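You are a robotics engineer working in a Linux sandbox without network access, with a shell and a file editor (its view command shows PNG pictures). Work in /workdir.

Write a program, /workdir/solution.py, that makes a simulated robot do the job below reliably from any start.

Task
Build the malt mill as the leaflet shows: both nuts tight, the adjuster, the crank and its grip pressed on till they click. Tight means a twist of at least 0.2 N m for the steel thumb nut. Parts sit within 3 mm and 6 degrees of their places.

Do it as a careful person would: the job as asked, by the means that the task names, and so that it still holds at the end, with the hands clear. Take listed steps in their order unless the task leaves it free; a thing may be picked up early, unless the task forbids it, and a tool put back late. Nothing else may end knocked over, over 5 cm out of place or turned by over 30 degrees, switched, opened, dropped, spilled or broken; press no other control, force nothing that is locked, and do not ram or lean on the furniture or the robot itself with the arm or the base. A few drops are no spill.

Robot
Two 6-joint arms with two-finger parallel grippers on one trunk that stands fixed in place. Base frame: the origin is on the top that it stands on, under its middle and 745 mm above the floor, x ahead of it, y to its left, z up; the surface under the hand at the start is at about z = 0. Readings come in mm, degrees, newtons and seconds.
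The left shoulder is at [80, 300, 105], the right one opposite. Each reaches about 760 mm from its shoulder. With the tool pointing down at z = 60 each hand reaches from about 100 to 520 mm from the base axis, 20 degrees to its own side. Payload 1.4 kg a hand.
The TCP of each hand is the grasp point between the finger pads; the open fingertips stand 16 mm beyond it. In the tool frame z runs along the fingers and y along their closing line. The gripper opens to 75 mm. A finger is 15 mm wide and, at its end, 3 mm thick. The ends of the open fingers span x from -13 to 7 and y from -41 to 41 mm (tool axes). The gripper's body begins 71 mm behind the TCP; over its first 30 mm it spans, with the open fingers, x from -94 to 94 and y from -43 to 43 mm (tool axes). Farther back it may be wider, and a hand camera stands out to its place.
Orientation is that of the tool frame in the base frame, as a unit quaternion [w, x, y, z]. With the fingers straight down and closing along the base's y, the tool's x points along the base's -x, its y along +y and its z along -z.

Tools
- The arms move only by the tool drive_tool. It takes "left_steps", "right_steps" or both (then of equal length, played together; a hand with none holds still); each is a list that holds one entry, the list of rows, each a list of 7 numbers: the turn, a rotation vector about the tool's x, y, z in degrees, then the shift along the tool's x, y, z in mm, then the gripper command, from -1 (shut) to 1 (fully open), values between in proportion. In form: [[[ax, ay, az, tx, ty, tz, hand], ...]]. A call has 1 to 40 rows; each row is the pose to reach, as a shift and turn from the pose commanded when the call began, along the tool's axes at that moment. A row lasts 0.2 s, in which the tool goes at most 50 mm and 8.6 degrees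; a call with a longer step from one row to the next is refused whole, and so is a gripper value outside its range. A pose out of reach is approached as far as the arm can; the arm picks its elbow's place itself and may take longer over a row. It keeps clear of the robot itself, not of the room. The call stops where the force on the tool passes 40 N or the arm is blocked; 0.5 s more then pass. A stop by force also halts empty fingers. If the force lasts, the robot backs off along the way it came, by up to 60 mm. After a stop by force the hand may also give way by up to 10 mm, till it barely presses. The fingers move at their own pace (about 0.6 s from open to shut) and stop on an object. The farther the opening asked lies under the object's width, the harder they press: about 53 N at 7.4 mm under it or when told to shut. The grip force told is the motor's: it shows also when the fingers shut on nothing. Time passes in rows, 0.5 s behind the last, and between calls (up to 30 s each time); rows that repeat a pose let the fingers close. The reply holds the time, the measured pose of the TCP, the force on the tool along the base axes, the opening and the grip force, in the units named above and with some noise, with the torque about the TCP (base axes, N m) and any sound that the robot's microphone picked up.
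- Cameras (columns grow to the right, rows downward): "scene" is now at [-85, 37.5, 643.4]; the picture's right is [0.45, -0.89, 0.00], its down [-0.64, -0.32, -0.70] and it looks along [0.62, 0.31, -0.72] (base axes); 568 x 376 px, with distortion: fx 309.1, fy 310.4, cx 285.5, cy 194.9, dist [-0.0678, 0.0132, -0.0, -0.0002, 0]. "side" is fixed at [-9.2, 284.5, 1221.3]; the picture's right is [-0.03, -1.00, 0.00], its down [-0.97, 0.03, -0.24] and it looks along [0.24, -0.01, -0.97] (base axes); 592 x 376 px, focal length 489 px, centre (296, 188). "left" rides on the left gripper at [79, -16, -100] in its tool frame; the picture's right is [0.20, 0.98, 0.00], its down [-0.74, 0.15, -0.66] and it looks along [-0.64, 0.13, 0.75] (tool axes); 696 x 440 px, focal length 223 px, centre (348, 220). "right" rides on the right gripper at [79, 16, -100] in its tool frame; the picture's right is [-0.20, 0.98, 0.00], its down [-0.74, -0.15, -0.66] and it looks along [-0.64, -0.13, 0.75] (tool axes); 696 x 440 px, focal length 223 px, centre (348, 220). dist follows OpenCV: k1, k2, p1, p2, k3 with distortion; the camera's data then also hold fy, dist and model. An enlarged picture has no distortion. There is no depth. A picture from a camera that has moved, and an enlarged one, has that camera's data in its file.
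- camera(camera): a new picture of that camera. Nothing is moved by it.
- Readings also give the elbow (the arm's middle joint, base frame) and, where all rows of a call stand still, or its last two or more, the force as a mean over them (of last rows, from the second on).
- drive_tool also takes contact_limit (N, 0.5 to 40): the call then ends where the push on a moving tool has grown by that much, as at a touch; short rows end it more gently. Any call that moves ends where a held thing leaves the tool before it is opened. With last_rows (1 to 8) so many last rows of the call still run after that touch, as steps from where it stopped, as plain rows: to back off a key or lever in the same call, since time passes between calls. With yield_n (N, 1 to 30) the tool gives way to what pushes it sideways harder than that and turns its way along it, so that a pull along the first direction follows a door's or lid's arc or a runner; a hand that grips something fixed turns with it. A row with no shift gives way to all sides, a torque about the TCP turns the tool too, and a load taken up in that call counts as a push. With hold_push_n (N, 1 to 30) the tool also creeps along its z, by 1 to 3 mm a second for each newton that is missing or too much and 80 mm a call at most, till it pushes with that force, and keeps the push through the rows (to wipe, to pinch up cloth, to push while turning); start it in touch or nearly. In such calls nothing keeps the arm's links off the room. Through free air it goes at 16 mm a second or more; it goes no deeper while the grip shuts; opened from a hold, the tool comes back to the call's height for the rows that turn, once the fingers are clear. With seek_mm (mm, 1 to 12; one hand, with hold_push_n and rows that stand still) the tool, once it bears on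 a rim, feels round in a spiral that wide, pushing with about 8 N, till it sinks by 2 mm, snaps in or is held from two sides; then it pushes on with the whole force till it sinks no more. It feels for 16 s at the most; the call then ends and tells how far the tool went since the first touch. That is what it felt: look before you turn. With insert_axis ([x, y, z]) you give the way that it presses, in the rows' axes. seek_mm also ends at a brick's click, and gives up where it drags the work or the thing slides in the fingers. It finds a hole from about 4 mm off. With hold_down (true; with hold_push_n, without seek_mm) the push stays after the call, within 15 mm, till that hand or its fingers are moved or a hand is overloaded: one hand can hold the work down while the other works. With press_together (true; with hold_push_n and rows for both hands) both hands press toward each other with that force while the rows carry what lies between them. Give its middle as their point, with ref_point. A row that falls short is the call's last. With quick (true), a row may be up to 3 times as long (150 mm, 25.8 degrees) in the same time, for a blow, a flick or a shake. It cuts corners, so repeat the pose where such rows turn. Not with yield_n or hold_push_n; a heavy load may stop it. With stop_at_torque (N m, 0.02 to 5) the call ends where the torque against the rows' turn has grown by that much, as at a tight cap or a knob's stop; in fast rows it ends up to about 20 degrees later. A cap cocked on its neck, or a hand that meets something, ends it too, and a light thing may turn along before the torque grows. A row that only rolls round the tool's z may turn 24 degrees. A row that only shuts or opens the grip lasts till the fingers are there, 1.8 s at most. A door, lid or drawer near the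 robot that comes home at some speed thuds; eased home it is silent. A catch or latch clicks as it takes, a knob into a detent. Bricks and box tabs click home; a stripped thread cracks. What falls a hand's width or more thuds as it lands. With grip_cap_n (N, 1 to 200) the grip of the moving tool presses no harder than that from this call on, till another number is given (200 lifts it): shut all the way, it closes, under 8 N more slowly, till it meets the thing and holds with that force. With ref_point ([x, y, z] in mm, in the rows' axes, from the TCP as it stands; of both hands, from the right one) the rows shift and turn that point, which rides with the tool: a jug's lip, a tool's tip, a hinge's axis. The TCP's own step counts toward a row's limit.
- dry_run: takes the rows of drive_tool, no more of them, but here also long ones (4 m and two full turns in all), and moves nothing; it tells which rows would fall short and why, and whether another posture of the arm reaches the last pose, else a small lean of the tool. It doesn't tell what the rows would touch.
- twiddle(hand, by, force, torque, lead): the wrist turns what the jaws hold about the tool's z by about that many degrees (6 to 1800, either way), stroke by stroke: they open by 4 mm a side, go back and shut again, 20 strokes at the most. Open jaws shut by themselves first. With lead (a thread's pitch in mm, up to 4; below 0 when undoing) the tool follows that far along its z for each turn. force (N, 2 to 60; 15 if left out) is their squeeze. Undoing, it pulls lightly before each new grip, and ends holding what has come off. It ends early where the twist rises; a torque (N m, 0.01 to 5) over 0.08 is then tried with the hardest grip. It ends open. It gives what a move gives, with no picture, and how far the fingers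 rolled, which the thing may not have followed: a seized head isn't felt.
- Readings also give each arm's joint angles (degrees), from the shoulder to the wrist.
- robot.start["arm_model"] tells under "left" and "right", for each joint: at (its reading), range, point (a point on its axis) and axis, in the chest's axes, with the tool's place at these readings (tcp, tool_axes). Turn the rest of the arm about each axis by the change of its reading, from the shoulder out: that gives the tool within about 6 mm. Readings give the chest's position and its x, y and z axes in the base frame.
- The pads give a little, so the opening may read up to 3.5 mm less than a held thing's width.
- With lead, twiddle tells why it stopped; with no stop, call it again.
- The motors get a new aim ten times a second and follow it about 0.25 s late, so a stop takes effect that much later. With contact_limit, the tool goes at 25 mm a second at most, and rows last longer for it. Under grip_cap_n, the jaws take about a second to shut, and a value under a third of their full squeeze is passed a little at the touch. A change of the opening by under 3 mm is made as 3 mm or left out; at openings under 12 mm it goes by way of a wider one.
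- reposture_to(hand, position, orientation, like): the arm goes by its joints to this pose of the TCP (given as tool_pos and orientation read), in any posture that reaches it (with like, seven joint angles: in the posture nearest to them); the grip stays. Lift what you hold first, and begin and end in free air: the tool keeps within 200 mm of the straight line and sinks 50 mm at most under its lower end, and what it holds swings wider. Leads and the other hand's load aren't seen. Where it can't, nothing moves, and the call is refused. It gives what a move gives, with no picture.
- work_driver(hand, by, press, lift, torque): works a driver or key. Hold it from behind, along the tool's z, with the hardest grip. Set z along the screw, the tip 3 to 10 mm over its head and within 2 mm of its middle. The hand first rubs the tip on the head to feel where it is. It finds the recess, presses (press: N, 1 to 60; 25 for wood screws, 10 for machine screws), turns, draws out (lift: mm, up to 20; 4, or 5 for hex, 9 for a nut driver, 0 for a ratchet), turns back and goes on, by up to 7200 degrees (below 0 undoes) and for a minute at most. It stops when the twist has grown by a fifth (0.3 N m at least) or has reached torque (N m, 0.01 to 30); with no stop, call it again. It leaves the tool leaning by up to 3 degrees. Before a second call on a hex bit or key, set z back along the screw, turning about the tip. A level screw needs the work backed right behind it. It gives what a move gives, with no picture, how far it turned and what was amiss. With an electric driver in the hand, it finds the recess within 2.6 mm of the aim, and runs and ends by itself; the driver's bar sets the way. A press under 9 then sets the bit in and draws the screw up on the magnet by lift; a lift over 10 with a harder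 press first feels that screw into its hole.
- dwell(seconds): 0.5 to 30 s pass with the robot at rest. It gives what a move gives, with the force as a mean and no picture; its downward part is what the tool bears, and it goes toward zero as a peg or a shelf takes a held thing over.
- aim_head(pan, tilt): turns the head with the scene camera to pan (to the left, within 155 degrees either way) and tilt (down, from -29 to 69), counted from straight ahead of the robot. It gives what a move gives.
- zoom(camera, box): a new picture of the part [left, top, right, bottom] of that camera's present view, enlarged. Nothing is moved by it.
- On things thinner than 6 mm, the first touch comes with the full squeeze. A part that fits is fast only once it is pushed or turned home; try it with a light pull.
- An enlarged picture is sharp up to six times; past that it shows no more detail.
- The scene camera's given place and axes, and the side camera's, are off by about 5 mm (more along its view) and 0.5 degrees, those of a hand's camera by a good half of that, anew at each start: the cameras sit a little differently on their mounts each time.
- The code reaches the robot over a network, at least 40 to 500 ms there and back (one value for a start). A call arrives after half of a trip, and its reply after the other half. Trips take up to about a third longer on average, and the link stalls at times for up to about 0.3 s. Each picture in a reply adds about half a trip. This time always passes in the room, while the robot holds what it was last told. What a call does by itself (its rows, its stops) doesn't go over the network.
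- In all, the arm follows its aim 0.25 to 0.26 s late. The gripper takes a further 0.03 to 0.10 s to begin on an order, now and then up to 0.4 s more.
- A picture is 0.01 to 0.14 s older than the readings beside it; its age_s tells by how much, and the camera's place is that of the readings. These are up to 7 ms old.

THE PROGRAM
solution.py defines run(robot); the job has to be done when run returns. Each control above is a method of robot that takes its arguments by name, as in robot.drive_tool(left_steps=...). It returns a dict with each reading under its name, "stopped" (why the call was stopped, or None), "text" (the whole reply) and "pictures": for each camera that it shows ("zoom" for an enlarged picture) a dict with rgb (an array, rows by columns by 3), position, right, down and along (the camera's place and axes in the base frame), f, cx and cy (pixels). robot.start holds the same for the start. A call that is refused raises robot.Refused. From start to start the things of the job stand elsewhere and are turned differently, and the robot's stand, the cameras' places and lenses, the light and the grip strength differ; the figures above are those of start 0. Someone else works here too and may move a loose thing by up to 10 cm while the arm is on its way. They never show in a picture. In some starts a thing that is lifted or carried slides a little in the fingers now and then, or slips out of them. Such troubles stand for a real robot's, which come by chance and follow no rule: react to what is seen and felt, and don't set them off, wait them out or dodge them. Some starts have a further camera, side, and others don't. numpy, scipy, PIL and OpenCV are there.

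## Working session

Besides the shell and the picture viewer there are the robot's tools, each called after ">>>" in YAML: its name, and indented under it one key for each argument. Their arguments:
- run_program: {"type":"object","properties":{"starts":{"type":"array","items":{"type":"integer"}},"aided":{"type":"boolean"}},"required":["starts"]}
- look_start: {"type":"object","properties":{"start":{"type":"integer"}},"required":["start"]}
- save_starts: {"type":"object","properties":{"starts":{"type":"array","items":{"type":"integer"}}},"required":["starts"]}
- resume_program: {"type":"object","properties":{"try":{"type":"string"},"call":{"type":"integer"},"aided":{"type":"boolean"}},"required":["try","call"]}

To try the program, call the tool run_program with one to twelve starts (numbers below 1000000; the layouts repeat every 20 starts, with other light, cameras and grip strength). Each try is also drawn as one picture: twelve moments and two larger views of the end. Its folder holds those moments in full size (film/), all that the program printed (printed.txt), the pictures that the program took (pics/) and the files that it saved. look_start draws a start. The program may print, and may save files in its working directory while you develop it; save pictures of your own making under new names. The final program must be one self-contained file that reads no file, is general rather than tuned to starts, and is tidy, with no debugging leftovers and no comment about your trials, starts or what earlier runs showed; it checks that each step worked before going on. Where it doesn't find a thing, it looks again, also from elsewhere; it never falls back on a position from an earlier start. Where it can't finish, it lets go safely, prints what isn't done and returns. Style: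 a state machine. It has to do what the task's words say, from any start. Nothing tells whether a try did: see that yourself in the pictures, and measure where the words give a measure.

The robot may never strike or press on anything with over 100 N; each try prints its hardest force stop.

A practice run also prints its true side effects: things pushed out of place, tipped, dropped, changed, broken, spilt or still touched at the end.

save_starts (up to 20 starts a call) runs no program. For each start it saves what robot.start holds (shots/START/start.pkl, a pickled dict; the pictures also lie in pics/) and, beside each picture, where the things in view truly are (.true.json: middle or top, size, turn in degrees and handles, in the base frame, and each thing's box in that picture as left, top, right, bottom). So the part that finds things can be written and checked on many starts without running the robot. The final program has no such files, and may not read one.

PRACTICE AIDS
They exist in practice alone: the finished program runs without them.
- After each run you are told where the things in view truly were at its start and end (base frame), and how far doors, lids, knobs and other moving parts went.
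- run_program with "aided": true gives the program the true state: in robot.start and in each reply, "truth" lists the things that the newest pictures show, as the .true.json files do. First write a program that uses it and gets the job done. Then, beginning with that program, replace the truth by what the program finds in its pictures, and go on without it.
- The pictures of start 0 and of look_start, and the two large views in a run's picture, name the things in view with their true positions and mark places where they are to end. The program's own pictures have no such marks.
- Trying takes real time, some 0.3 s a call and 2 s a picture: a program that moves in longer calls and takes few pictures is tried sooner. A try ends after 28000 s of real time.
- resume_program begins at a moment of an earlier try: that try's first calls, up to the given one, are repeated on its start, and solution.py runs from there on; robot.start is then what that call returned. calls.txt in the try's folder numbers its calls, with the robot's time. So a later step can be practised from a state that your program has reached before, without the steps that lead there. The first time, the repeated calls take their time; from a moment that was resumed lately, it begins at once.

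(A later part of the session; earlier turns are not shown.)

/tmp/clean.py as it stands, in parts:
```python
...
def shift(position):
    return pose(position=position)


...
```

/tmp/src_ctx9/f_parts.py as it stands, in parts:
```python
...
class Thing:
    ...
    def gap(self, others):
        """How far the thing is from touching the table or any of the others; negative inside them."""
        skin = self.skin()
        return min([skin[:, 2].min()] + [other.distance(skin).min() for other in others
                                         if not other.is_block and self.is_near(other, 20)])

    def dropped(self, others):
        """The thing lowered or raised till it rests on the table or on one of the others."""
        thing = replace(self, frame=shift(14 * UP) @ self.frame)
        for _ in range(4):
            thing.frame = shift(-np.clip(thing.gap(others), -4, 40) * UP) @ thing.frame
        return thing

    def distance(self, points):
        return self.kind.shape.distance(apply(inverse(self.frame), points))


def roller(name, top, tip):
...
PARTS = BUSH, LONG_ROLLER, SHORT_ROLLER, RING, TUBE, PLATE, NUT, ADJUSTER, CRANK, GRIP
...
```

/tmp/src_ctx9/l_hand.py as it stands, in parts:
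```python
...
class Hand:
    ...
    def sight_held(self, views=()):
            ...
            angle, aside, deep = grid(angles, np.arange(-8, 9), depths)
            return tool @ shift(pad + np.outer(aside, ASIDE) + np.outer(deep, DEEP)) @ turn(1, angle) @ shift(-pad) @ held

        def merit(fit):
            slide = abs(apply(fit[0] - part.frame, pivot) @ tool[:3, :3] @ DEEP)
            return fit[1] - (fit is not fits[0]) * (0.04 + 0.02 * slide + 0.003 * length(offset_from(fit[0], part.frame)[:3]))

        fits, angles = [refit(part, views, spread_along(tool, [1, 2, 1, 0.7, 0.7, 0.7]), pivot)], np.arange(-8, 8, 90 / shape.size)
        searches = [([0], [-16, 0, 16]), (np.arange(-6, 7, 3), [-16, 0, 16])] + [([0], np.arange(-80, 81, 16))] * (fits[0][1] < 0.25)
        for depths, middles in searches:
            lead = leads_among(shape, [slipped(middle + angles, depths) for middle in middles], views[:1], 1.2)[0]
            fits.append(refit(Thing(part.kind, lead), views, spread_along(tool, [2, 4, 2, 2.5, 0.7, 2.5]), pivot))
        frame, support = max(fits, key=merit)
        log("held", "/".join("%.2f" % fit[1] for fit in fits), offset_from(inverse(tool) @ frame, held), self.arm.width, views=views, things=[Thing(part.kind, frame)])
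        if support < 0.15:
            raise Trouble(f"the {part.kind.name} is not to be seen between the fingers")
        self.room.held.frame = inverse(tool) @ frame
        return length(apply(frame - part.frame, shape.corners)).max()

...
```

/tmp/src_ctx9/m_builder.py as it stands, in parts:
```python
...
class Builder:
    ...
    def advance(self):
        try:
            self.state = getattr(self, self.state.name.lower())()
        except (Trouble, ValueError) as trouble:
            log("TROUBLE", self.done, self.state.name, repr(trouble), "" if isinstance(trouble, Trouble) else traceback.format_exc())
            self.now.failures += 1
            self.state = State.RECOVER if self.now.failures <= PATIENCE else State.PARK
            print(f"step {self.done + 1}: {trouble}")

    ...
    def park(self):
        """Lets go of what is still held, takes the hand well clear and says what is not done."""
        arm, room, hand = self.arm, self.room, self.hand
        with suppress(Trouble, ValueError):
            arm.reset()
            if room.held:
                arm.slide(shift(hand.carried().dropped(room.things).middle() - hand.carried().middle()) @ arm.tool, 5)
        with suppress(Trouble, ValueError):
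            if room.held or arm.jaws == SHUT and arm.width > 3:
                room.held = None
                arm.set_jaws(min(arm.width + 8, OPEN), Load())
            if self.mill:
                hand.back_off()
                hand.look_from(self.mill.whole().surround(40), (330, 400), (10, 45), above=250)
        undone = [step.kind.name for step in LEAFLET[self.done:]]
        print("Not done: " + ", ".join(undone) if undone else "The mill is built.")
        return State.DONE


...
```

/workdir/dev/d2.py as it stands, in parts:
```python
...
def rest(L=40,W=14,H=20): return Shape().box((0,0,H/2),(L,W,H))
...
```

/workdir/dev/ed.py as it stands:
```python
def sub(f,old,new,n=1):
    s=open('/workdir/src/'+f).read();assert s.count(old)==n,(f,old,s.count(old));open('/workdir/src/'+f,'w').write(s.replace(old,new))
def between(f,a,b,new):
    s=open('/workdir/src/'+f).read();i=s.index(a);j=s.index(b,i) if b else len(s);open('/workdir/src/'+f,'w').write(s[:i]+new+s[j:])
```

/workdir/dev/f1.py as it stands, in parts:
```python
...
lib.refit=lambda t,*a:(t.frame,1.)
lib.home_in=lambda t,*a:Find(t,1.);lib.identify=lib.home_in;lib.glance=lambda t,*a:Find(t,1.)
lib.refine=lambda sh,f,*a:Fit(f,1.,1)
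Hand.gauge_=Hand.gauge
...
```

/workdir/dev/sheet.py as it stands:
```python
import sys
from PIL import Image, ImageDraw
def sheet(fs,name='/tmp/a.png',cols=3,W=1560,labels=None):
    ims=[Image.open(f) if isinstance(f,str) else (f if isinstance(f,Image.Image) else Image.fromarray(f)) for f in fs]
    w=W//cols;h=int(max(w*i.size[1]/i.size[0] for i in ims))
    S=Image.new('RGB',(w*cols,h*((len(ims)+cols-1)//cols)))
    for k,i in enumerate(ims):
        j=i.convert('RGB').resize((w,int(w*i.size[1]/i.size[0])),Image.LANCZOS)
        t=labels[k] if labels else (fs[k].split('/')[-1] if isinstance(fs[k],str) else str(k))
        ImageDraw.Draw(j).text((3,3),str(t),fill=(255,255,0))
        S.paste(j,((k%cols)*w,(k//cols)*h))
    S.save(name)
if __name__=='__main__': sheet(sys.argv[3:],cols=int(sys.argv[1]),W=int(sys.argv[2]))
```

```bash
cd /workdir/dev; cat > /tmp/e.py <<'E'
from ed import *
sub('l_hand.py','''        searches = [([0], [-16, 0, 16]), (np.arange(-6, 7, 3), [-16, 0, 16])] + [([0], np.arange(-80, 81, 16))] * (fits[0][1] < 0.25)
''','''        searches = [([0], [-16, 0, 16]), (np.arange(-6, 7, 3), [-16, 0, 16])]
        if fits[0][1] < 0.25:
            searches.append(([0], np.arange(-80, 81, 16)))
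''')
sub('m_builder.py','except (Trouble, ValueError) as trouble:','except Exception as trouble:')
sub('m_builder.py','suppress(Trouble, ValueError)','suppress(Exception)',2)
E
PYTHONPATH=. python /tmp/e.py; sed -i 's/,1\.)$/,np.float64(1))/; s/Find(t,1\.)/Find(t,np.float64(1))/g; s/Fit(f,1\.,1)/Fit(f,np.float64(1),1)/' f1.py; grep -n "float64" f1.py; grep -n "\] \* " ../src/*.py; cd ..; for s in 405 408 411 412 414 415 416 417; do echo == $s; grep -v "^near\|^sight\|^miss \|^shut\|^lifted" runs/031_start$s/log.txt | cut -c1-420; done
```

```text
23:lib.best_of=lambda sh,F,v,blur=1:(F[len(F)//2],np.float64(1))
24:lib.refit=lambda t,*a:(t.frame,np.float64(1))
25:lib.home_in=lambda t,*a:Find(t,np.float64(1));lib.identify=lib.home_in;lib.glance=lambda t,*a:Find(t,np.float64(1))
26:lib.refine=lambda sh,f,*a:Fit(f,np.float64(1),1)
../src/c_calib.py:13:USUAL_ERRORS = np.array([[0, 0, 0, 0, 0, 0], [0, 0.03, 0.015, 0.28, 0.6, 0.6], [0, 0.17, 0, 0.05, 0.15, 0], [0] * 6])
../src/d_shapes.py:28:            a, b = np.sum(way[:, :2] ** 2, 1), np.sum(way[:, :2] * start[:, :2], 1)
../src/d_shapes.py:102:            spots = solid.centre + (spots / out[:, None].clip(0.1))[out > 0.8] * solid.half
../src/e_vision.py:116:        return (edges[rows, columns] * doubled(normals).conj()).real.sum(1), len(points)
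../src/e_vision.py:124:            at = (pixels + side * along)[:, None] + offsets[:, None] * normals[:, None]
../src/e_vision.py:153:    push = np.c_[normals, -np.sum(normals * local[:, :2], 1) / local[:, 2]] * view.focal / local[:, 2:]
../src/g_room.py:88:            ways = [backing_way(tool), -tool[:3, 2]] + [unit(way - tool[:3, 1] * (way @ tool[:3, 1])) for way in ways]
../src/g_room.py:136:        raised = self.random.uniform(0, 1, (60, 1)) * [0, -22, -14, 8, 0, 0] * width ** 0.5
../src/g_room.py:137:        joints = start + share * (goal - start) + raised + self.random.normal(0, 1, (60, 6)) * [3, 3, 4, 8, 6, 8] * width
../src/h_arm.py:132:            self.play([self.target] * 2)
../src/h_arm.py:135:        self.play([self.target] * 3, load, opening)
../src/i_eye.py:30:    inside = np.all(np.abs(local[..., :2]) * FOCAL < local[..., 2:] * (PICTURE / 2 - 6), -1)
../src/i_eye.py:65:    return point + reach * np.stack(grid(*[(-1, 1)] * 3), 1)
../src/j_find.py:14:    return cv2.warpPerspective(image, to_pixels, tuple(map(int, counts)), borderValue=[np.nan] * 3,
../src/j_find.py:168:    return points[plain, :2], unit(ways[plain, :2]), face[::len(face) // 40 + 1] * [0.9, 0.9, 1], height
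../src/k_plan.py:101:    costs += worst + np.maximum(np.sum(tools[..., :3, :3] * room.dislike, (-1, -2)), 0)
../src/l_hand.py:101:        centred = fix @ self.base.frame @ shift(CRANK_SEAT + found[2, 3] * UP) @ pose(found[:3, :3])
../src/l_hand.py:144:        sights = middle + ways[:, None] * np.arange(10, 150, 10)[:, None]
../src/l_hand.py:171:        blind_hole = part.frame[:3, 2] * [1, 1, 0] * (part.kind in (GRIP, ADJUSTER))
../src/l_hand.py:230:        arm.play([arm.target] * 2, self.weight())
../src/l_hand.py:318:                spread = [0.5] * 6 if host.kind is CRANK else [0.5, 0.5] + [0.05] * 4
../src/l_hand.py:371:            arm.play([arm.target] * 3, Load(push * UP, point))
../src/l_hand.py:376:        arm.play([arm.target] * 4, self.weight())
../src/l_hand.py:419:        arm.play([arm.target] * 8, Load(), min(self.grasp.width + 2.5, opening))
../src/l_hand.py:495:            arm.play([arm.target] * 2, Load(step.push * UP, axis))
../src/m_builder.py:256:        self.arrange([part for part in self.loose if part is not now.part] + [found] * bool(found))
../src/m_builder.py:314:                room.things += [part] * int(on_seat)
== 405
cal [1. 0.6 0.2 0.7 0.5 0.7 0.6 0.5 0.7 1.1 0.3 0.5] [ 0.  0. -0.5 -1.  0.5 -0. ] @26
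STATE SURVEY t=68 cpu=3 @26
found [('ring', np.float64(1.26), [408.0, 660.0, 16.0]), ('ring', np.float64(1.19), [267.0, 547.0, 15.0]), ('nut', np.float64(1.09), [403.0, 141.0, 21.0]), ('nut', np.float64(1.08), [326.0, 28.0, 21.0]), ('bush', np.float64(1.06), [234.0, 441.0, 22.0]), ('bush', np.float64(1.04), [390.0, 484.0, 20.0]), ('bush', np.float64(1.02), [332.0, 467.0, 20.0]), ('bush', np.float64(1.01), [326.0, 669.0, 20.0]), ('adjuster', np.
study tube tube 0.93 [ 0.1 0.1 -3.  0.1 -0.2 -0.8] #1 #2 @68
study tube tube 0.94 [ 0.2 0.  0.  0.7 -0.5 3. ] #3 #4 @73
study grip grip 0.86 [-3.3 -2.1 0.1 -0.3 -0.3 -0.3] #5 #6 @78
study end plate end plate 1.00 [ 0.2 -0.1 0.1 -0.3 -0.1 -0. ] #7 #8 @83
study short roller short roller 0.85 [ 1.7 -8.  0.7 0.6 0.2 -1.6] #9 #10 @88
study long roller long roller 0.79 [-10.3 -3.1 -0.2  0.5  0.7 -0. ] #11 #12 @93
study crank crank 0.80 [ -0.8 12.6 179.6 120.9 42.1 -2.4] #13 #14 @98
missing [] @98
STATE INSPECT t=237 cpu=57 @98
study bush bush 1.00 [-0.3 -1.5 6.  0.2 -0.5 0.5] #15 #16 @103
STATE GRASP t=249 cpu=3 @103
PLAN 0 bush 16.40 22 32 tilt1/-54 z37 tilt0/138 z60 True (0, 0) @103
== 408
cal [1.2 0.4 0.4 0.4 0.4 0.5 0.5 0.6 0.7 0.5 0.4 1. ] [ 0.  0.1 0.1 0.8 0.1 -1.4] @27
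STATE SURVEY t=66 cpu=3 @27
found [('ring', np.float64(1.31), [242.0, 600.0, 16.0]), ('ring', np.float64(1.3), [225.0, 409.0, 16.0]), ('nut', np.float64(1.12), [243.0, 84.0, 21.0]), ('tube', np.float64(1.1), [465.0, 152.0, 59.0]), ('nut', np.float64(1.08), [321.0, 13.0, 22.0]), ('bush', np.float64(1.07), [350.0, 690.0, 19.0]), ('bush', np.float64(1.06), [199.0, 727.0, 8.0]), ('bush', np.float64(1.03), [385.0, 546.0, 22.0]), ('end plate', np.flo
study tube tube 0.92 [ 0.2 0.1 0. -0.2 -0.4 -0.6] #1 #2 @70
study end plate end plate 1.24 [-0.1 1.3 0.1 -0.2 0.3 -1.1] #3 #4 @75
study adjuster adjuster 0.94 [ 1.1 -0.5 3.5 0.2 0.4 -0.5] #5 #6 @80
study tube tube 0.88 [ 0.9 1. 11.9 -0.8 1.6 -0.8] #7 #8 @85
study short roller short roller 0.66 [ 0.5 -4.  0.  0.1 1.2 -1.9] #9 #10 @90
study grip grip 0.85 [ 2.5 -3.  0.1 -0.3 -0.4 1.9] #11 #12 @95
study long roller long roller 0.83 [ 0.3 -6. -0.6 -1.8 0.5 0.7] #13 #14 @100
study crank crank 0.76 [-167.6 -64.9  4.8  12.5 -55.1  -5.9] #15 #16 @105
study bush bush 0.13 [ 7. -12.4  1.  -0.8 -4.2  0.3] #17 #18 @110
found [('bush', np.float64(0.54), [536.0, 93.0, 10.0])] @110
study bush bush 0.38 [ 7.1 -8.  1.3 -1.9 -0.9 -2.8] #19 #20 @115
found [('bush', np.float64(0.62), [536.0, 117.0, 11.0])] @115
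study bush bush 0.21 [18.1 4.7 9. -1.8 8.5 -0.6] #21 #22 @120
missing ['bush'] @120
STATE SURVEY t=306 cpu=83 @120
found [('bush', np.float64(0.45), [523.0, 410.0, 23.0])] @157
study bush bush 0.31 [ 3.2 -9.4 -4.5 0. 12.1 -9.6] #23 #24 @162
found [('bush', np.float64(0.4), [543.0, 574.0, 10.0])] @162
study bush bush -0.05 [-11.7 -8.  -1.6 14.9  2.1 -4.7] #25 #26 @167
found [('bush', np.float64(0.39), [547.0, 91.0, 10.0])] @167
study bush bush 0.22 [-28.2  7.3 -3.1 -18.1  1.8 -0.9] #27 #28 @172
missing ['bush'] @172
STATE SURVEY t=433 cpu=39 @172
found [('bush', np.float64(0.45), [527.0, 256.0, 12.0])] @209
study bush bush 0.31 [-15.3 -14.6 -5.6 -2.  -3.4 -1.3] #29 #30 @214
found [] @214
found [('bush', np.float64(0.89), [419.0, 702.0, 10.0])] @214
study bush bush 0.76 [ 1.5 8.9 2.8 0. -0.  1. ] #31 #32 @219
missing [] @219
STATE INSPECT t=552 cpu=39 @219
study bush bush 0.99 [ 0.2 -1.6 6.  0.6 -0.1 1.6] #33 #34 @224
STATE GRASP t=564 cpu=3 @224
PLAN 0 bush 16.45 22 32 tilt0/-6 z26 tilt0/138 z60 True (0, 0) @224
== 411
cal [1.1 1.2 1.1 0.4 1.4 1.4 2.1 0.7 0.6 1.3 1.1 1.1] [ 0. -0.3 0.2 -5.2 -1.8 -0.2] @38
STATE SURVEY t=67 cpu=3 @38
found [('nut', np.float64(1.16), [430.0, -4.0, 19.0]), ('ring', np.float64(1.14), [341.0, 519.0, 17.0]), ('tube', np.float64(1.14), [489.0, 144.0, 60.0]), ('ring', np.float64(1.13), [263.0, 524.0, 19.0]), ('tube', np.float64(1.07), [492.0, 73.0, 58.0]), ('bush', np.float64(1.07), [272.0, 730.0, 10.0]), ('nut', np.float64(1.06), [381.0, 153.0, 20.0]), ('bush', np.float64(1.05), [433.0, 466.0, 21.0]), ('bush', np.float
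study tube tube 1.04 [ 0.2 -0.2 3. -0.2 0.4 -1. ] #1 #2 @80
study tube tube 1.04 [ 0.7 3.2 -0.1 -6.7 0.5 1.1] #3 #4 @85
study crank crank 0.93 [ 0.1 1.4 -0.7 -0.5 -1.7 -4.8] #5 #6 @94
study bush bush 0.94 [ 0.8 0.1 3. -0.8 -2.2 -0.2] #7 #8 @99
study short roller short roller 0.72 [-1.9 -0.4 -0.2 0.7 -0.6 0.1] #9 #10 @104
study end plate end plate 1.24 [ 0.8 1.7 0.1 0.3 -1.3 -1.3] #11 #12 @111
study long roller long roller 0.78 [ 0.  0. 12.  0.3 -0.9 1. ] #13 #14 @118
study grip grip 0.91 [-15.4 -4.6 -5.5  0.4 -0.6  1. ] #15 #16 @123
missing [] @123
STATE INSPECT t=236 cpu=53 @123
study bush bush 0.97 [ 0.8 -0.1 3. -0.  1. -0.9] #17 #18 @129
STATE GRASP t=251 cpu=4 @129
PLAN 0 bush 17.92 22 32 tilt0/-20 z40 tilt0/137 z60 True (0, 0) @129
== 412
cal [0.8 0.6 0.6 1.2 0.3 0.3 0.7 1.3 0.5 1.1 0.8 0.6] [ 0.  0.  0.3 3.5 -1.1 -0.1] @26
STATE SURVEY t=57 cpu=3 @26
found [('ring', np.float64(1.13), [260.0, 726.0, 4.0]), ('ring', np.float64(1.12), [182.0, 572.0, 17.0]), ('nut', np.float64(1.1), [252.0, 30.0, 22.0]), ('tube', np.float64(1.08), [402.0, 147.0, 59.0]), ('nut', np.float64(1.08), [238.0, 81.0, 22.0]), ('bush', np.float64(1.08), [174.0, 632.0, 20.0]), ('bush', np.float64(1.07), [113.0, 335.0, 8.0]), ('bush', np.float64(1.06), [356.0, 444.0, 21.0]), ('bush', np.float64(
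study tube tube 1.00 [ 0.4 0.5 -6.1 -0.5 0.5 -0.2] #1 #2 @69
study crank crank 0.89 [-0.3 1.1 -0. -0.4 0.4 0.7] #3 #4 @74
study tube tube 0.97 [ 0.1 0.1 6.  0.4 0.4 -0.7] #5 #6 @79
study adjuster adjuster 1.03 [-0.6 -1.9 -0.7 0.6 -2.2 5. ] #7 #8 @84
study end plate end plate 1.09 [ 0.7 -0.2 0.1 -0.  0. -0.5] #9 #10 @89
study short roller short roller 0.72 [ 3.1 -6.6 -0.3 -0.7 -0.6 5.4] #11 #12 @94
study long roller long roller 0.81 [ 2.5 -0.3 0.9 -1.2 -0.6 0.2] #13 #14 @99
study grip grip 0.78 [-0.1 0. -1.1 1.9 1.2 2.8] #15 #16 @104
missing [] @104
STATE INSPECT t=246 cpu=54 @104
study bush bush 1.02 [-0.5 -1.  6. -1.3 -0.3 1. ] #17 #18 @109
STATE GRASP t=258 cpu=4 @109
PLAN 0 bush 16.09 22 32 tilt0/-63 z38 tilt0/149 z60 True (0, 0) @109
== 414
cal [1.2 0.4 0.6 0.6 0.8 0.5 0.8 0.7 0.6 0.7 1.1 0.8] [0. 0.4 0.2 2.6 1.6 2.5] @26
STATE SURVEY t=57 cpu=3 @26
found [('ring', np.float64(1.19), [217.0, 573.0, 18.0]), ('ring', np.float64(1.13), [94.0, 728.0, 5.0]), ('nut', np.float64(1.11), [404.0, 127.0, 21.0]), ('bush', np.float64(1.11), [339.0, 470.0, 21.0]), ('bush', np.float64(1.1), [293.0, 471.0, 22.0]), ('nut', np.float64(1.08), [417.0, 57.0, 21.0]), ('bush', np.float64(1.02), [273.0, 689.0, 22.0]), ('end plate', np.float64(1.01), [446.0, 324.0, 27.0]), ('tube', np.fl
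study end plate end plate 1.24 [-0.5 -0.2 -0.2 -0.1 -0.4 0.3] #1 #2 @68
study tube tube 0.98 [-0.1 -0.1 12.  0.5 -1. -1.2] #3 #4 @73
study tube tube 0.99 [ 0.1 0. -6. -0. -0.1 -0.5] #5 #6 @78
study adjuster adjuster 1.04 [ 1.1 0.5 3.3 0.3 -0.4 -0.9] #7 #8 @83
study grip grip 1.00 [ 3.1 -1.5 0.6 0.6 0.1 0.3] #9 #10 @88
study crank crank 0.84 [-0.4 -1.2 0.3 0.3 -0.2 -2.1] #11 #12 @93
study short roller short roller 0.81 [ 0. -0.4 0.  0.3 -0.2 2. ] #13 #14 @98
study long roller long roller 0.59 [-6.3 -1.8 -0.5 0.1 1.6 -2.9] #15 #16 @103
missing [] @103
STATE INSPECT t=212 cpu=55 @103
study bush bush 1.05 [ 0.  0.4 3. -0.5 -0. -1.1] #17 #18 @108
STATE GRASP t=221 cpu=4 @108
PLAN 0 bush 16.16 22 32 tilt0/-50 z38 tilt0/138 z60 True (0, 0) @108
== 415
cal [1.2 1. 0.6 0.6 0.8 0.5 1.1 0.9 0.6 0.6 1.1 0.3] [ 0. -0.2 -0.  1.9 0.7 1.4] @26
STATE SURVEY t=60 cpu=3 @26
found [('ring', np.float64(1.33), [246.0, 556.0, 16.0]), ('ring', np.float64(1.27), [327.0, 628.0, 16.0]), ('tube', np.float64(1.11), [462.0, 152.0, 61.0]), ('nut', np.float64(1.08), [284.0, 45.0, 22.0]), ('bush', np.float64(1.08), [408.0, 470.0, 22.0]), ('nut', np.float64(1.01), [407.0, 169.0, 22.0]), ('tube', np.float64(1.0), [462.0, 81.0, 60.0]), ('crank', np.float64(1.0), [362.0, 81.0, 48.0]), ('bush', np.float64
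study tube tube 0.96 [ 0.1 0.1 -9. -0.8 -0.7 -1.2] #1 #2 @69
study tube tube 0.95 [-0.3 0.6 5.9 -1.1 -0.3 0.1] #3 #4 @74
study crank crank 0.90 [ 0.3 1.7 0.2 -0.4 0.4 -1.1] #5 #6 @79
study bush bush 0.98 [ 0.1 -1.2 -3. -0.5 -0.2 -1.3] #7 #8 @84
study long roller long roller 0.79 [ 4.3 1.2 -0.  0.8 0.9 -2.3] #9 #10 @89
study grip grip 0.84 [ 0.6 4.6 0.4 -0.7 -0.1 4.6] #11 #12 @94
study short roller short roller 0.59 [ 0.3 0. -0.1 -1.  0.4 0.7] #13 #14 @99
study bush bush 0.98 [-0.5 -1.7 -0.1 0.2 0.2 -0.3] #15 #16 @104
study end plate end plate 1.20 [-0.8 -0.2 -0.2 -0.2 -0.2 -0.4] #17 #18 @109
found [('adjuster', np.float64(0.73), [323.0, 114.0, 19.0])] @109
study adjuster adjuster 0.92 [ 0.4 -1.2 -2.1 1.4 -0.5 -1. ] #19 #20 @114
missing [] @114
STATE INSPECT t=292 cpu=71 @114
study bush bush 1.02 [-0.6 -0.7 -3. -0.3 0.3 -0.6] #21 #22 @119
STATE GRASP t=304 cpu=3 @119
PLAN 0 bush 16.15 22 32 tilt0/116 z38 tilt0/138 z60 True (0, 0) @119
== 416
cal [1.5 0.5 0.5 0.5 0.5 0.4 0.3 0.8 0.7 0.8 0.7 0.6] [ 0.  0.4 -0.2 -1.4 -0.3 1.4] @26
STATE SURVEY t=67 cpu=3 @26
found [('ring', np.float64(1.34), [424.0, 599.0, 16.0]), ('ring', np.float64(1.3), [217.0, 299.0, 15.0]), ('nut', np.float64(1.2), [345.0, 99.0, 19.0]), ('nut', np.float64(1.16), [300.0, 97.0, 20.0]), ('bush', np.float64(1.08), [355.0, 490.0, 20.0]), ('bush', np.float64(1.06), [276.0, 673.0, 20.0]), ('bush', np.float64(1.05), [231.0, 642.0, 20.0]), ('tube', np.float64(1.05), [474.0, 78.0, 58.0]), ('tube', np.float64(
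study tube tube 0.96 [-0.2 0.1 -3. -0.4 -0.7 0.9] #1 #2 @68
study tube tube 0.98 [-0.5 -0.4 -3.  0.5 -1.3 0.7] #3 #4 @73
study grip grip 0.96 [ 1.7 -10.1 -0.1  0.8 -0.2 -0.4] #5 #6 @78
study adjuster adjuster 1.00 [-2.1 0.8 -3.  0.1 -0.2 0.5] #7 #8 @83
study crank crank 0.58 [-9.4 1.2 0.1 0.2 -0.6 -8.7] #9 #10 @88
study short roller short roller 0.79 [-7.9 -0.8 -0. -0.9 0.5 0.1] #11 #12 @93
study long roller long roller 0.85 [ 3.1 2.  1.2 1.  0.9 -3.3] #13 #14 @98
study end plate end plate 1.27 [ 0.7 1.1 -0.1 -0.5 0.1 0.2] #15 #16 @103
missing [] @103
STATE INSPECT t=253 cpu=56 @103
study bush bush 0.99 [ 0. -1.2 6.  0.4 0.2 0.1] #17 #18 @108
STATE GRASP t=262 cpu=4 @108
PLAN 0 bush 16.38 22 32 tilt0/113 z37 tilt0/137 z60 True (0, 0) @108
== 417
cal [1.3 0.5 0.5 0.7 1.3 0.7 0.7 0.5 0.2 1.1 0.7 0.6] [ 0.  0.1 0.3 -2.1 0.4 5.8] @26
STATE SURVEY t=53 cpu=3 @26
found [('ring', np.float64(1.26), [287.0, 529.0, 17.0]), ('ring', np.float64(1.16), [365.0, 574.0, 17.0]), ('tube', np.float64(1.08), [476.0, 147.0, 60.0]), ('nut', np.float64(1.07), [326.0, 154.0, 20.0]), ('nut', np.float64(1.06), [435.0, 165.0, 21.0]), ('bush', np.float64(1.04), [224.0, 299.0, 20.0]), ('bush', np.float64(1.03), [366.0, 664.0, 21.0]), ('adjuster', np.float64(0.94), [267.0, 45.0, 20.0]), ('tube', np.
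study tube tube 0.94 [ 0.1 0. -3. -0.6 0.1 -0.3] #1 #2 @68
study adjuster adjuster 1.02 [-1.4 -0.9 0.5 -0. -0.7 0.6] #3 #4 @73
study tube tube 0.90 [ 0.2  3.5 -15.3 -6.1 -0.8  1.5] #5 #6 @78
study grip grip 0.98 [-3.7 -6.3 -0.2 -0.2 -0.5 1.5] #7 #8 @85
study crank crank 0.78 [-1.3 0.1 -0.1 -0.9 0.1 -0.3] #9 #10 @90
study bush bush 0.87 [-0.7 0.4 5.5 -0.3 0.9 -0.1] #11 #12 @95
study short roller short roller 0.83 [-4.3 -3.6 -0.4 -0.5 1. -0. ] #13 #14 @100
study long roller long roller 0.82 [-1.2 -4.  0. -0.6 -0.3 1.8] #15 #16 @105
study end plate end plate 0.04 [ -1.3 -18.7 -1.1 -3.9 -1.2 22.7] #17 #18 @110
study bush bush 0.25 [ 8.2 -8.7 0.8 10.3 2.2 -8.2] #19 #20 @115
found [('bush', np.float64(0.85), [232.0, 698.0, 10.0])] @115
study bush bush 0.85 [-0.8 -3.8 -0.8 -0.1 0.2 0.5] #21 #22 @120
found [] @120
missing ['end plate'] @120
STATE SURVEY t=255 cpu=83 @120
found [] @157
found [] @157
found [] @157
missing ['end plate'] @157
STATE SURVEY t=325 cpu=26 @157
found [] @194
found [] @194
found [] @194
missing ['end plate'] @194
STATE INSPECT t=408 cpu=26 @194
study bush bush 1.06 [-0.6 1. -2.9 -1.5 0.2 -2.2] #23 #24 @199
STATE GRASP t=439 cpu=3 @199
PLAN 0 bush 17.61 22 32 tilt9/-16 z39 tilt10/138 z61 True (0, 0) @199
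```

```bash
cd /workdir; cat src/j_find.py; cat dev/t13.py
```

```text
# ---------------------------------------------------------------- calibrating on the mill's base

def level(place):
    """The pose of the base that stands on the mat at x, y and a heading."""
    return shift([*place[:2], MAT_TOP + MILL_FLOOR]) @ turn(2, place[2])


def laid_flat(view, image, corner, cell, counts):
    """A view's image laid onto the level plane of the corner, with its columns along x and its rows along y."""
    lens = np.array([[view.focal, 0, view.centre[0]], [0, view.focal, view.centre[1]], [0, 0, 1]])
    to_pixels = lens @ view.camera[:3, :3].T @ np.c_[[cell, 0, 0], [0, cell, 0], corner - view.camera[:3, 3]]
    return cv2.warpPerspective(image, to_pixels, tuple(map(int, counts)), borderValue=[np.nan] * 3,
                               flags=cv2.INTER_LINEAR | cv2.WARP_INVERSE_MAP)


def spot_base(view, middle):
    """The pose of the base, found from its red plate, or None."""
    corner = np.r_[middle[:2] - 300, MAT_TOP + MILL_FLOOR]
    red, green, blue = np.moveaxis(np.nan_to_num(laid_flat(view, view.smooth, corner, 2, (300, 300))), -1, 0)
    mask = (red > 1.12 * green + 8) & (green - blue < 0.45 * (red - green))
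    mask = cv2.morphologyEx(mask.astype(np.uint8), cv2.MORPH_OPEN, np.ones((3, 3)))
    fits = []
    for contour in cv2.findContours(mask, cv2.RETR_EXTERNAL, cv2.CHAIN_APPROX_NONE)[0]:
        centre, sides, angle = cv2.minAreaRect(contour)
        if 50 < max(sides) < 110 and 18 < min(sides) < 45:
            angle = (angle + 90 * (sides[1] > sides[0])) % 180
            guess = level([*corner[:2] + 2 * np.array(centre), angle])
            fits.append(sight_base(view, guess, 18))
    best = max(fits, key=lambda fit: fit.support, default=None)
    return best.frame if best and best.support > 0.45 else None


def sight_base(view, guess, reach):
    """Fits the base to one picture, in which it may lie off the guess by the reach."""
    frame = best_of(BASE.shape, displaced(guess, reach, 3, (-4, -2, 0, 2, 4)), [view], 3)[0]
    frame = refine(BASE.shape, frame, [view], [2, 2, 4, 15, 15, 15], (5, 3.5, 2)).frame
    frame = best_of(BASE.shape, tipped(frame, 7, 0.7), [view], 1.5)[0]
    return refine(BASE.shape, frame, [view], [4, 4, 4, 15, 15, 15], (2, 1.2, 0.8, 0.5, 0.3))


def calibrate(sightings):
    """The calibration and the pose of the base that best explain the sightings: (stance, base as the camera saw it)."""
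    stances, seen = zip(*sightings)
    stance = Stance(np.array([s.joints for s in stances]), np.array([s.torques for s in stances]))
    count = len(Calibration.SPREAD)

    def bases(calibration):
        return calibration.tool(calibration.joints(stance)) @ calibration.mount @ np.array(seen)

    def misses(unknowns):
        found, base = bases(Calibration.from_deviations(unknowns[:count])), level(unknowns[count:])
        turns = Rotation.from_matrix(found[:, :3, :3] @ base[:3, :3].T).as_rotvec(degrees=True)
        errors = np.c_[turns / 0.1, (found[:, :3, 3] - base[:3, 3]) / 0.4].ravel()
        return np.r_[unknowns[:count], errors / (1 + (errors / 3) ** 2) ** 0.25]

    first = bases(Calibration())[0]
    unknowns = least_squares(misses, np.r_[np.zeros(count), first[:2, 3], heading(first[:3, 0])], method="lm").x
    return Calibration.from_deviations(unknowns[:count]), level(unknowns[count:])


def sighting_miss(sighting, calibration, base):
    """How far a sighting puts the base off its pose, in mm at the distance of the camera."""
    stance, seen = sighting
    miss = offset_from(calibration.tool(calibration.joints(stance)) @ calibration.mount @ seen, base)
    return length(miss * [5, 5, 5, 1, 1, 1])


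# ---------------------------------------------------------------- finding the loose parts

CELL = 2.0


@dataclass
class Find:
    thing: Thing
    score: float


def ranked(finds):
    return sorted(finds, key=lambda find: -find.score)


def colour_misses(seen, colour):
    """How the seen colours differ from a colour in tint and brightness, each in its usual spread."""
    red, green, blue = np.moveaxis(np.log(np.add(seen, 4) / np.add(colour, 4)), -1, 0)
    return np.stack([(red - green) / 0.08, (blue - green) / 0.11, green / 0.35], -1)


class Sweep:
    """What several views show together on level planes over an area, apart from the known things."""

    def __init__(self, views, low, high, known, floors):
        self.views, self.low, self.known, self.floors = views, np.array(low[:2]), known, np.array(floors)
        self.counts = np.array([fft.next_fast_len(int(span / CELL)) for span in np.subtract(high, low)[:2]])
        self.images, self.planes = [self.masked(view) for view in views], {}

    def masked(self, view):
        """The view's image, with NaN on the known parts, on what is kept out of, and along the fixtures' edges."""
        shown = view.behind([thing for thing in self.known if thing.kind in PARTS]).shows(view.level_points(0), 0)
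        shown &= view.behind([thing for thing in self.known if thing.is_block]).shows(view.level_points(45), 0)
        shown = shown.reshape(-1, len(np.arange(2, view.size[0], 4))).astype(np.float32)
        shown = cv2.resize(shown, tuple(map(int, view.size)))
        for thing in self.known:
            if thing.kind in (BENCH, BASE):
                for pixel in view.outline(thing.kind.shape, thing.frame, 1.5)[1]:
                    cv2.circle(shown, tuple(map(int, np.round(pixel))), 2, 0, -1)
        return np.where(shown[..., None] > 0.9, view.smooth, np.nan)

    def plane(self, height):
        """The spectrum of the edges and the colours on the plane at a height."""
        if height not in self.planes:
            edges, weights = np.zeros(self.counts[::-1], np.complex64), np.full(self.counts[::-1], 0.01)
            colours = np.zeros((*weights.shape, 3))
            for view, image in zip(self.views, self.images):
                nadir, above = (view.camera[:2, 3] - self.low) / CELL, (view.camera[2, 3] - height) / CELL
                first, last = [np.clip(nadir + side * 1.2 * above, 0, self.counts).astype(int) for side in (-1, 1)]
                if np.all(last - first > 4):
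                    corner = np.r_[self.low + (first - 0.25) * CELL, height]
                    flat = cv2.resize(laid_flat(view, image, corner, CELL / 2, 2 * (last - first)), None, fx=0.5, fy=0.5)
                    seen, window = edge_field(flat, 2 + view.grain), np.s_[first[1]:last[1], first[0]:last[0]]
                    rows, columns = np.ogrid[window]
                    slant = ((columns - nadir[0]) ** 2 + (rows - nadir[1]) ** 2) / above ** 2
                    weight = np.isfinite(seen) / (1 + slant) ** 6
                    edges[window] += np.nan_to_num(seen) * weight
                    colours[window] += np.nan_to_num(flat) * weight[..., None]
                    weights[window] += weight
            self.planes[height] = (fft.fft2((edges / weights).astype(np.complex64)),
                                   np.uint8(colours / np.maximum(weights - 0.01, 1e-6)[..., None]))
        return self.planes[height]

    def hunches(self, kind):
        """The poses in which the part, as seen from above, fits the edges and the colours best."""
        found = []
        for turns in kind.lies:
            points, ways, face, height = from_above(kind, turns)
            spectra, colours = map(np.array, zip(*[self.plane(4 * round((floor + height) / 4)) for floor in self.floors]))
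            best, best_yaw = np.zeros((2, *spectra.shape), np.float32)
            for yaw in [0] if kind.is_round and turns[1] % 180 == 0 else np.arange(0, 360, 650 / kind.shape.size):
                rotation, template = turn(2, yaw)[:2, :2], np.zeros(spectra.shape[1:], np.complex64)
                columns, rows = np.round(points @ rotation.T / CELL).astype(int).T
                np.add.at(template, (rows, columns), -doubled(ways @ rotation.T) / (len(points) + 15))
                scores = fft.ifft2(spectra * fft.fft2(template).conj()).real
                best_yaw[scores > best] = yaw
                np.maximum(best, scores, out=best)
            peaks = levels, rows, columns = np.nonzero((best == ndimage.maximum_filter(best, (3, 7, 7))) & (best > 0.15))
            places = shift(np.c_[self.low + CELL * np.c_[columns, rows], self.floors[levels]]) @ turn(2, best_yaw[peaks])
            cells = np.clip(np.round((apply(places, face)[..., :2] - self.low) / CELL), 0, self.counts - 1).astype(int)
            seen = np.median(colours[levels[:, None], cells[..., 1], cells[..., 0]], 1)
            scores = best[peaks] - 0.07 * np.maximum(length(colour_misses(seen, kind.colour)) - 1.5, 0)
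            resting = kind.resting(turns)
            found += [Find(Thing(kind, places[i] @ resting), scores[i]) for i in np.argsort(-scores)[:200]]
        return ranked(found)


@cache
def from_above(kind, turns):
    """What shows a resting part from above: points and directions of edges, points on its face, their usual height."""
    frame = kind.resting(turns)
    eye = apply(inverse(frame), 320 * UP)
    points, ways = kind.shape.edges(eye, 1.5, True)
    clear = ~kind.shape.hides(points, eye, -0.05)
    points, ways = apply(frame, points[clear]), ways[clear] @ frame[:3, :3].T
    height = np.median(points[:, 2])
    plain = (np.abs(points[:, 2] - height) < 20) & (np.abs(ways[:, 2]) < 0.8)
    face = apply(frame, kind.shape.skin[~kind.shape.hides(kind.shape.skin, eye)])
    return points[plain, :2], unit(ways[plain, :2]), face[::len(face) // 40 + 1] * [0.9, 0.9, 1], height


def views_of(thing, views, others, count=4):
    """The views that show most of the thing, and largest."""
    middle, points = thing.middle(), thing.skin()[::7]
    views = [view for view in views if np.all(np.abs(view.project(middle) / view.size - 0.5) < 0.5)]
    worth = np.array([view.shows(points).mean() ** 4 / view.mm_per_pixel(middle) for view in views])
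    best = np.argsort(-worth)[:count]
    return [views[index].among(others, thing) for index in best if worth[index] > 0.2 * worth.max()]


def off_colour(thing, views):
    """How unlike its kind the body and the tip of the thing are coloured in the views; up to 2 is usual."""
    samples, tip = [view.colours(thing) for view in views], thing.kind.tip
    start = tip[0] if tip else np.inf
    bodies = [np.median(seen[heights < start], 0) for heights, seen in samples if np.sum(heights < start) > 3]
    tips = [np.quantile(length(colour_misses(seen[heights >= start], tip[1])), 0.25)
            for heights, seen in samples if np.sum(heights >= start) > 3]
    body = length(np.median(colour_misses(bodies, thing.kind.colour), 0)) if bodies else 9.0
    return body, min(tips, default=3.5 if tip else 0.0)


def looks_like_twin(thing, views):
    """From 0 to 1: the long roller shows the yellow band of the short one, or the grip's hole is at its other end."""
    signs = []
    for view in views:
        if thing.kind is LONG_ROLLER:
            heights, seen = view.colours(thing)
            _, green, blue = seen[np.abs(heights - 127.5) < 4].T + 4
            signs += [4 * np.median(np.log(green / blue)) - 1.5] if len(green) > 1 else []
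        elif thing.kind is GRIP:
            for end, outward in ((0, -1), (60, 1)):
                face = apply(thing.frame, np.concatenate([apply(spins(60), [radius, 0, end]) for radius in (2, 7)]))
                if angle_between(view.camera[:3, 3] - face[0], outward * thing.frame[:3, 2]) < 72 and view.shows(face).all():
                    middle, rim = np.median(view.colours_at(face).sum(1).reshape(2, -1), 1) + 10
                    signs.append(outward * (8 * np.log(rim / middle) - 1))
    return np.clip(np.mean(signs), 0, 1) if signs else 0.0


def home_in(thing, views, supports):
    """Fits a resting part that lies within some mm and degrees of its guessed pose; a true one scores above 0.5."""
    kind = thing.kind
    shape, frame = Shape().add(kind.shape, -kind.middle), thing.frame @ shift(kind.middle)
    lean = 5 if abs(frame[2, 2]) < 0.99 or not kind.is_round else 1
    frame = best_of(shape, np.concatenate([displaced(shift(height * UP) @ frame, 4.5, 1.5, (-3, 0, 3))
                                           for height in ((-4, -2, 0) if lean > 1 else (0,))]), views, 2)[0]
    if lean > 1:
        frame = best_of(shape, tipped(frame, 16, 2), views, 2)[0]
    frame = refine(shape, frame, views, [lean, lean, 5, 3, 3, 1.5], (2.0, 1.2, 0.8, 0.5)).frame
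    fits = [refine(shape, frame, [view], [0.4, 0.4, 0.4, 1.5, 1.5, 0.5], (1.5, 0.8, 0.5)) for view in views]
    edges = np.average([fit.support + 0.5 * best_of(shape, fit.frame[None], [view], 1)[1] for fit, view in zip(fits, views)],
                       weights=[fit.points + 1 for fit in fits])
    thing = Thing(kind, frame @ shift(-kind.middle))
    body, tip = off_colour(thing, views)
    return Find(thing, edges - 0.15 * max(body - 2, 0) - np.clip(0.07 * (tip - 2), 0, 0.3)
                - 0.3 * looks_like_twin(thing, views) - np.clip(0.04 * (abs(thing.gap(supports)) - 2), 0, 0.25))


def twins(thing):
    """What the thing is easily mistaken for: the other roller, itself end for end or resting in another way."""
    kind, band = thing.kind, thing.kind.bands[0]
    if kind.is_small or kind is CRANK:
        yaw = turn(2, heading(thing.frame[:3, 0]))
        return [Thing(kind, shift(thing.middle() - apply(frame, kind.middle)) @ frame) for turns in kind.lies
                for frame in yaw @ spins(180 if kind is CRANK else 24 if turns[1] % 180 else 360) @ kind.resting(turns)]
    if kind in (TUBE, PLATE):
        return []
    middle = (band.low + band.high) / 2 * UP
    frames = thing.frame, thing.frame @ shift(middle) @ turn(0, 180) @ shift(-middle)
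    return [Thing(other, frame) for other in (ROLLERS if kind in ROLLERS else [kind]) for frame in frames
            if other is not kind or frame is not thing.frame]


def glance(thing, views, reach=4.5):
    """The thing moved within the reach to where it agrees best with the views, and how well."""
    yaws = 3 * np.arange(-(reach // 4), reach // 4 + 1)
    frame = best_of(thing.kind.shape, displaced(thing.frame, reach, 1.5, yaws), views, 2)[0]
    frame, agreement = best_of(thing.kind.shape, displaced(frame, 1.5, 0.75), views, 1)
    return Find(Thing(thing.kind, frame), agreement)


def identify(thing, views, supports):
    """The best fit of a guessed part or of one of its twins."""
    finds = [home_in(thing, views, supports)]
    if finds[0].score > 0.15:
        others = ranked(glance(twin.dropped(supports), views) for twin in twins(finds[0].thing))
        finds += [home_in(other.thing, views, supports) for other in others[:3]]
    return ranked(finds)[0]


def finds_of(kind, tries, sweep, spent):
    """Follows up the best hunches for a kind, except for those near to a spent one."""
    leads, finds = [], []
    for hunch in sweep.hunches(kind):
        if any(other.distance(hunch.thing.middle()) < 4 for other in sweep.known if other.is_block):
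            continue
        middle = hunch.thing.middle()
        rests = (Thing(kind, shift(middle) @ spin @ shift(-middle) @ hunch.thing.frame).dropped(sweep.known)
                 for spin in spins(180))
        thing = next((thing for thing in rests if abs(thing.middle() - middle)[2] < 18), None)
        views = thing and not any(map(thing.resembles, spent)) and views_of(thing, sweep.views, sweep.known)
        if views:
            promise = hunch.score + glance(thing, views).score - 0.1 * max(off_colour(thing, views)[0], 1.5)
            leads.append((promise, thing, views))
        if len(leads) >= 5 * tries:
            break
    for _, thing, views in sorted(leads, key=lambda lead: -lead[0])[:tries]:
        if not any(find.score > 0.85 and find.thing.distance(thing.middle()) < 0 for find in finds):
            finds.append(identify(thing, views, sweep.known))
    return finds


def find_parts(wanted, sweep, spent=(), patience=3):
    """The likeliest parts of the wanted kinds (a list, with repeats) that the sweep shows."""
    finds, parts = [], []
    for kind in dict.fromkeys(wanted):
        finds += finds_of(kind, patience + 2 * wanted.count(kind), sweep, spent)
    for find in ranked(finds):
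        thing, solid = find.thing, [thing for thing in sweep.known if not thing.is_block]
        if (find.score > 0.3 and sum(part.thing.kind is thing.kind for part in parts) < wanted.count(thing.kind)
                and not any(map(thing.overlaps, solid + [part.thing for part in parts]))
                and not any(map(thing.resembles, spent))):
            parts.append(find)
    return parts
from lib import *
for s in map(int,sys.argv[1:]):
    V,bench,B=survey_of(s);base=Thing(BASE,B);T=true_parts(s,bench);t0=time.time()
    fixed=[base,Thing(BENCH,bench)];wanted=[st.kind for st in LEAFLET];o=[];spent=[];loose=[];allf=[]
    for n,pat in enumerate((3,6,12)):
      if wanted:
        P=find_parts(wanted,Sweep(V,bench[:3,3]-[330,490,0],bench[:3,3]+[250,530,0],fixed+surroundings(bench,loose)+loose,(0,12,26)),spent,pat);o.append('|| %.0fs'%(time.time()-t0))
        for f in P:
            p=f.thing;d,t=min((length(p.middle()-c),t) for k,c,t in T if k is p.kind);tl=angle_between(p.frame[:3,2],UP)
            bad=d>7 or (abs(tl-t)>12 and not p.kind.reversible);allf.append((p.kind.name,p.frame,f.score,bad))
            if bad or f.score<.7 or n: o.append('%s %.2f'%(p.kind.name[:5],f.score)+(' BAD(%.0f %.0f/%.0f %s)'%(d,tl,t,apply(inverse(bench),p.middle()).round().astype(int).tolist()) if bad else ''))
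            if bad: spent.append(p)
            else: loose.append(p);wanted.remove(p.kind)
    pickle.dump(allf,open('/tmp/finds%d.pkl'%s,'wb'))
    print(s,', '.join(o),'MISSING %s'%[k.name for k in wanted] if wanted else '',flush=True)
```

```bash
cd /workdir; grep found runs/031_start417/log.txt | head -1 | sed 's/np.float64//g'; cd runs/031_start417; python ../../dev/sheet.py 2 1400 ov/017.jpg ov/018.jpg ../031_start408/ov/031.jpg ../031_start408/ov/032.jpg
```

```text
found [('ring', (1.26), [287.0, 529.0, 17.0]), ('ring', (1.16), [365.0, 574.0, 17.0]), ('tube', (1.08), [476.0, 147.0, 60.0]), ('nut', (1.07), [326.0, 154.0, 20.0]), ('nut', (1.06), [435.0, 165.0, 21.0]), ('bush', (1.04), [224.0, 299.0, 20.0]), ('bush', (1.03), [366.0, 664.0, 21.0]), ('adjuster', (0.94), [267.0, 45.0, 20.0]), ('tube', (0.91), [479.0, 77.0, 58.0]), ('grip', (0.9), [213.0, 147.0, 23.0]), ('crank', (0.9), [378.0, 146.0, 24.0]), ('bush', (0.88), [306.0, 724.0, 9.0]), ('short roller', (0.74), [476.0, 672.0, 28.0]), ('long roller', (0.7), [470.0, 408.0, 31.0]), ('end plate', (0.54), [465.0, 307.0, 28.0]), ('bush', (0.42), [533.0, 86.0, 16.0])] @63
```

View /tmp/a.png

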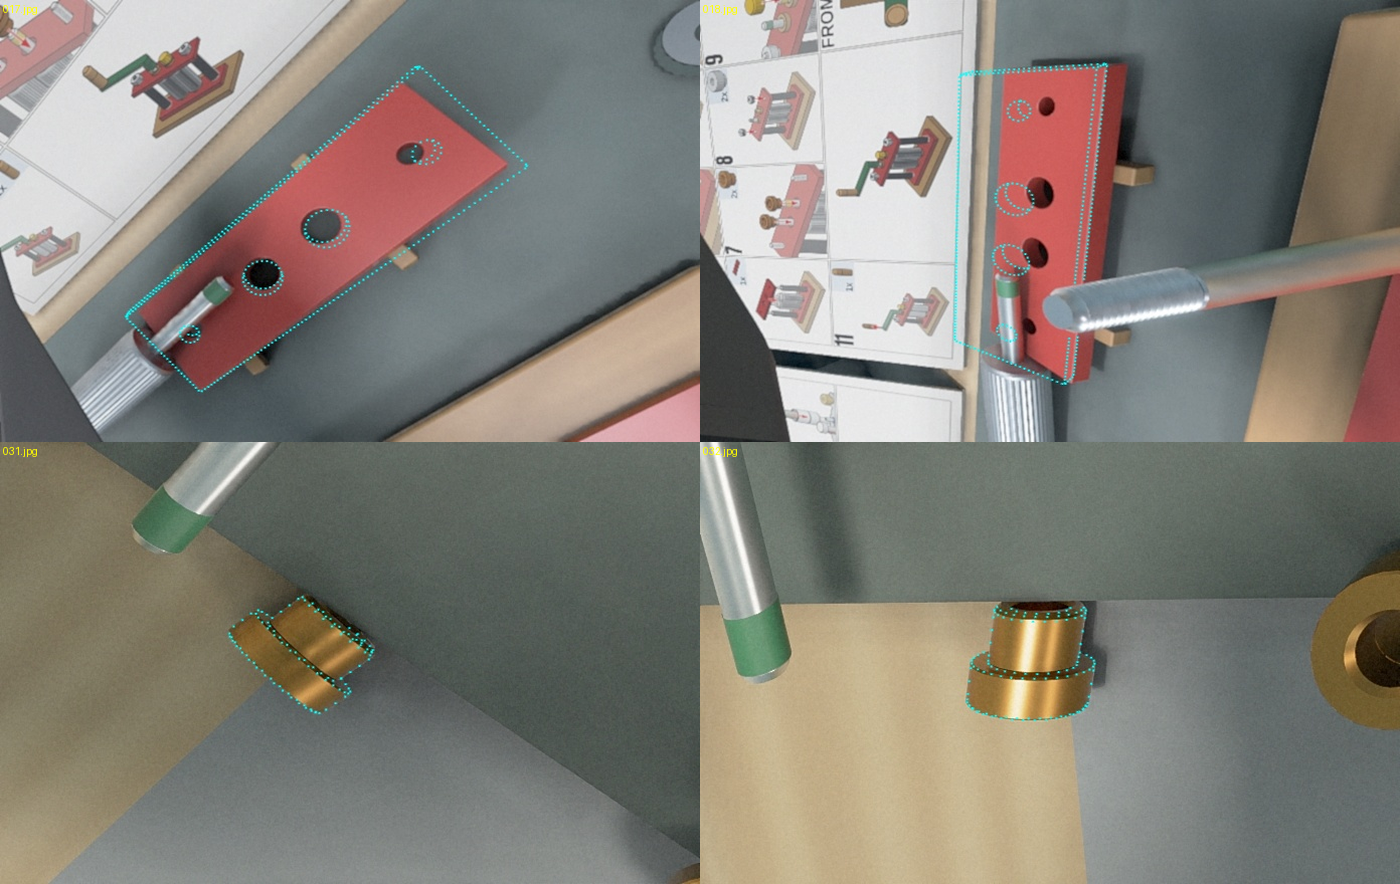

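```bash
cd /workdir/dev; cat > /tmp/e.py <<'E'
from ed import *
between('f_parts.py','    def dropped(self, others):','    def distance(self, points):\n        return self.kind.shape','''    def dropped(self, others):
        """The thing lowered or raised to the nearest rest; the parts among the others may lie under it or on it."""
        rests = []
        for supports in (others, [other for other in others if other.kind not in PARTS]):
            thing = replace(self, frame=shift(14 * UP) @ self.frame)
            for _ in range(4):
                thing.frame = shift(-np.clip(thing.gap(supports), -4, 40) * UP) @ thing.frame
            rests += [thing] if not rests or thing.gap(others) > -4 else []
        return min(rests, key=lambda rest: abs(rest.frame - self.frame)[2, 3])

''')
E
PYTHONPATH=. python /tmp/e.py; (python t13.py 417 405 411 412 & python t13.py 408 414 415 416; wait)
```

```text
417 || 39s, long  0.67, end p 0.55, bush 0.32 BAD(437 75/0 [174, -320, 10]), || 49s, bush 0.86 
408 || 38s, long  0.63, crank 0.62 BAD(16 90/90 [-8, -222, 26]), bush 0.35 BAD(174 77/0 [173, 125, 9]), || 54s, crank 0.66, bush 0.56 BAD(478 78/0 [181, -229, 10]), || 67s, bush 0.61 BAD(455 78/0 [181, -205, 9]) MISSING ['bush']
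405 || 42s, crank 0.57 
414 || 39s 
411 || 36s, long  0.54, grip 0.52 BAD(7 87/105 [-179, -327, 23]), || 44s, grip 0.57 BAD(34 2/105 [-162, -336, 44]), || 54s, grip 0.41 BAD(253 91/105 [-190, -72, 18]) MISSING ['grip']
415 || 39s, bush 0.70, short 0.68, end p 0.57, || 46s, adjus 0.73 
412 || 37s 
416 || 40s 
```

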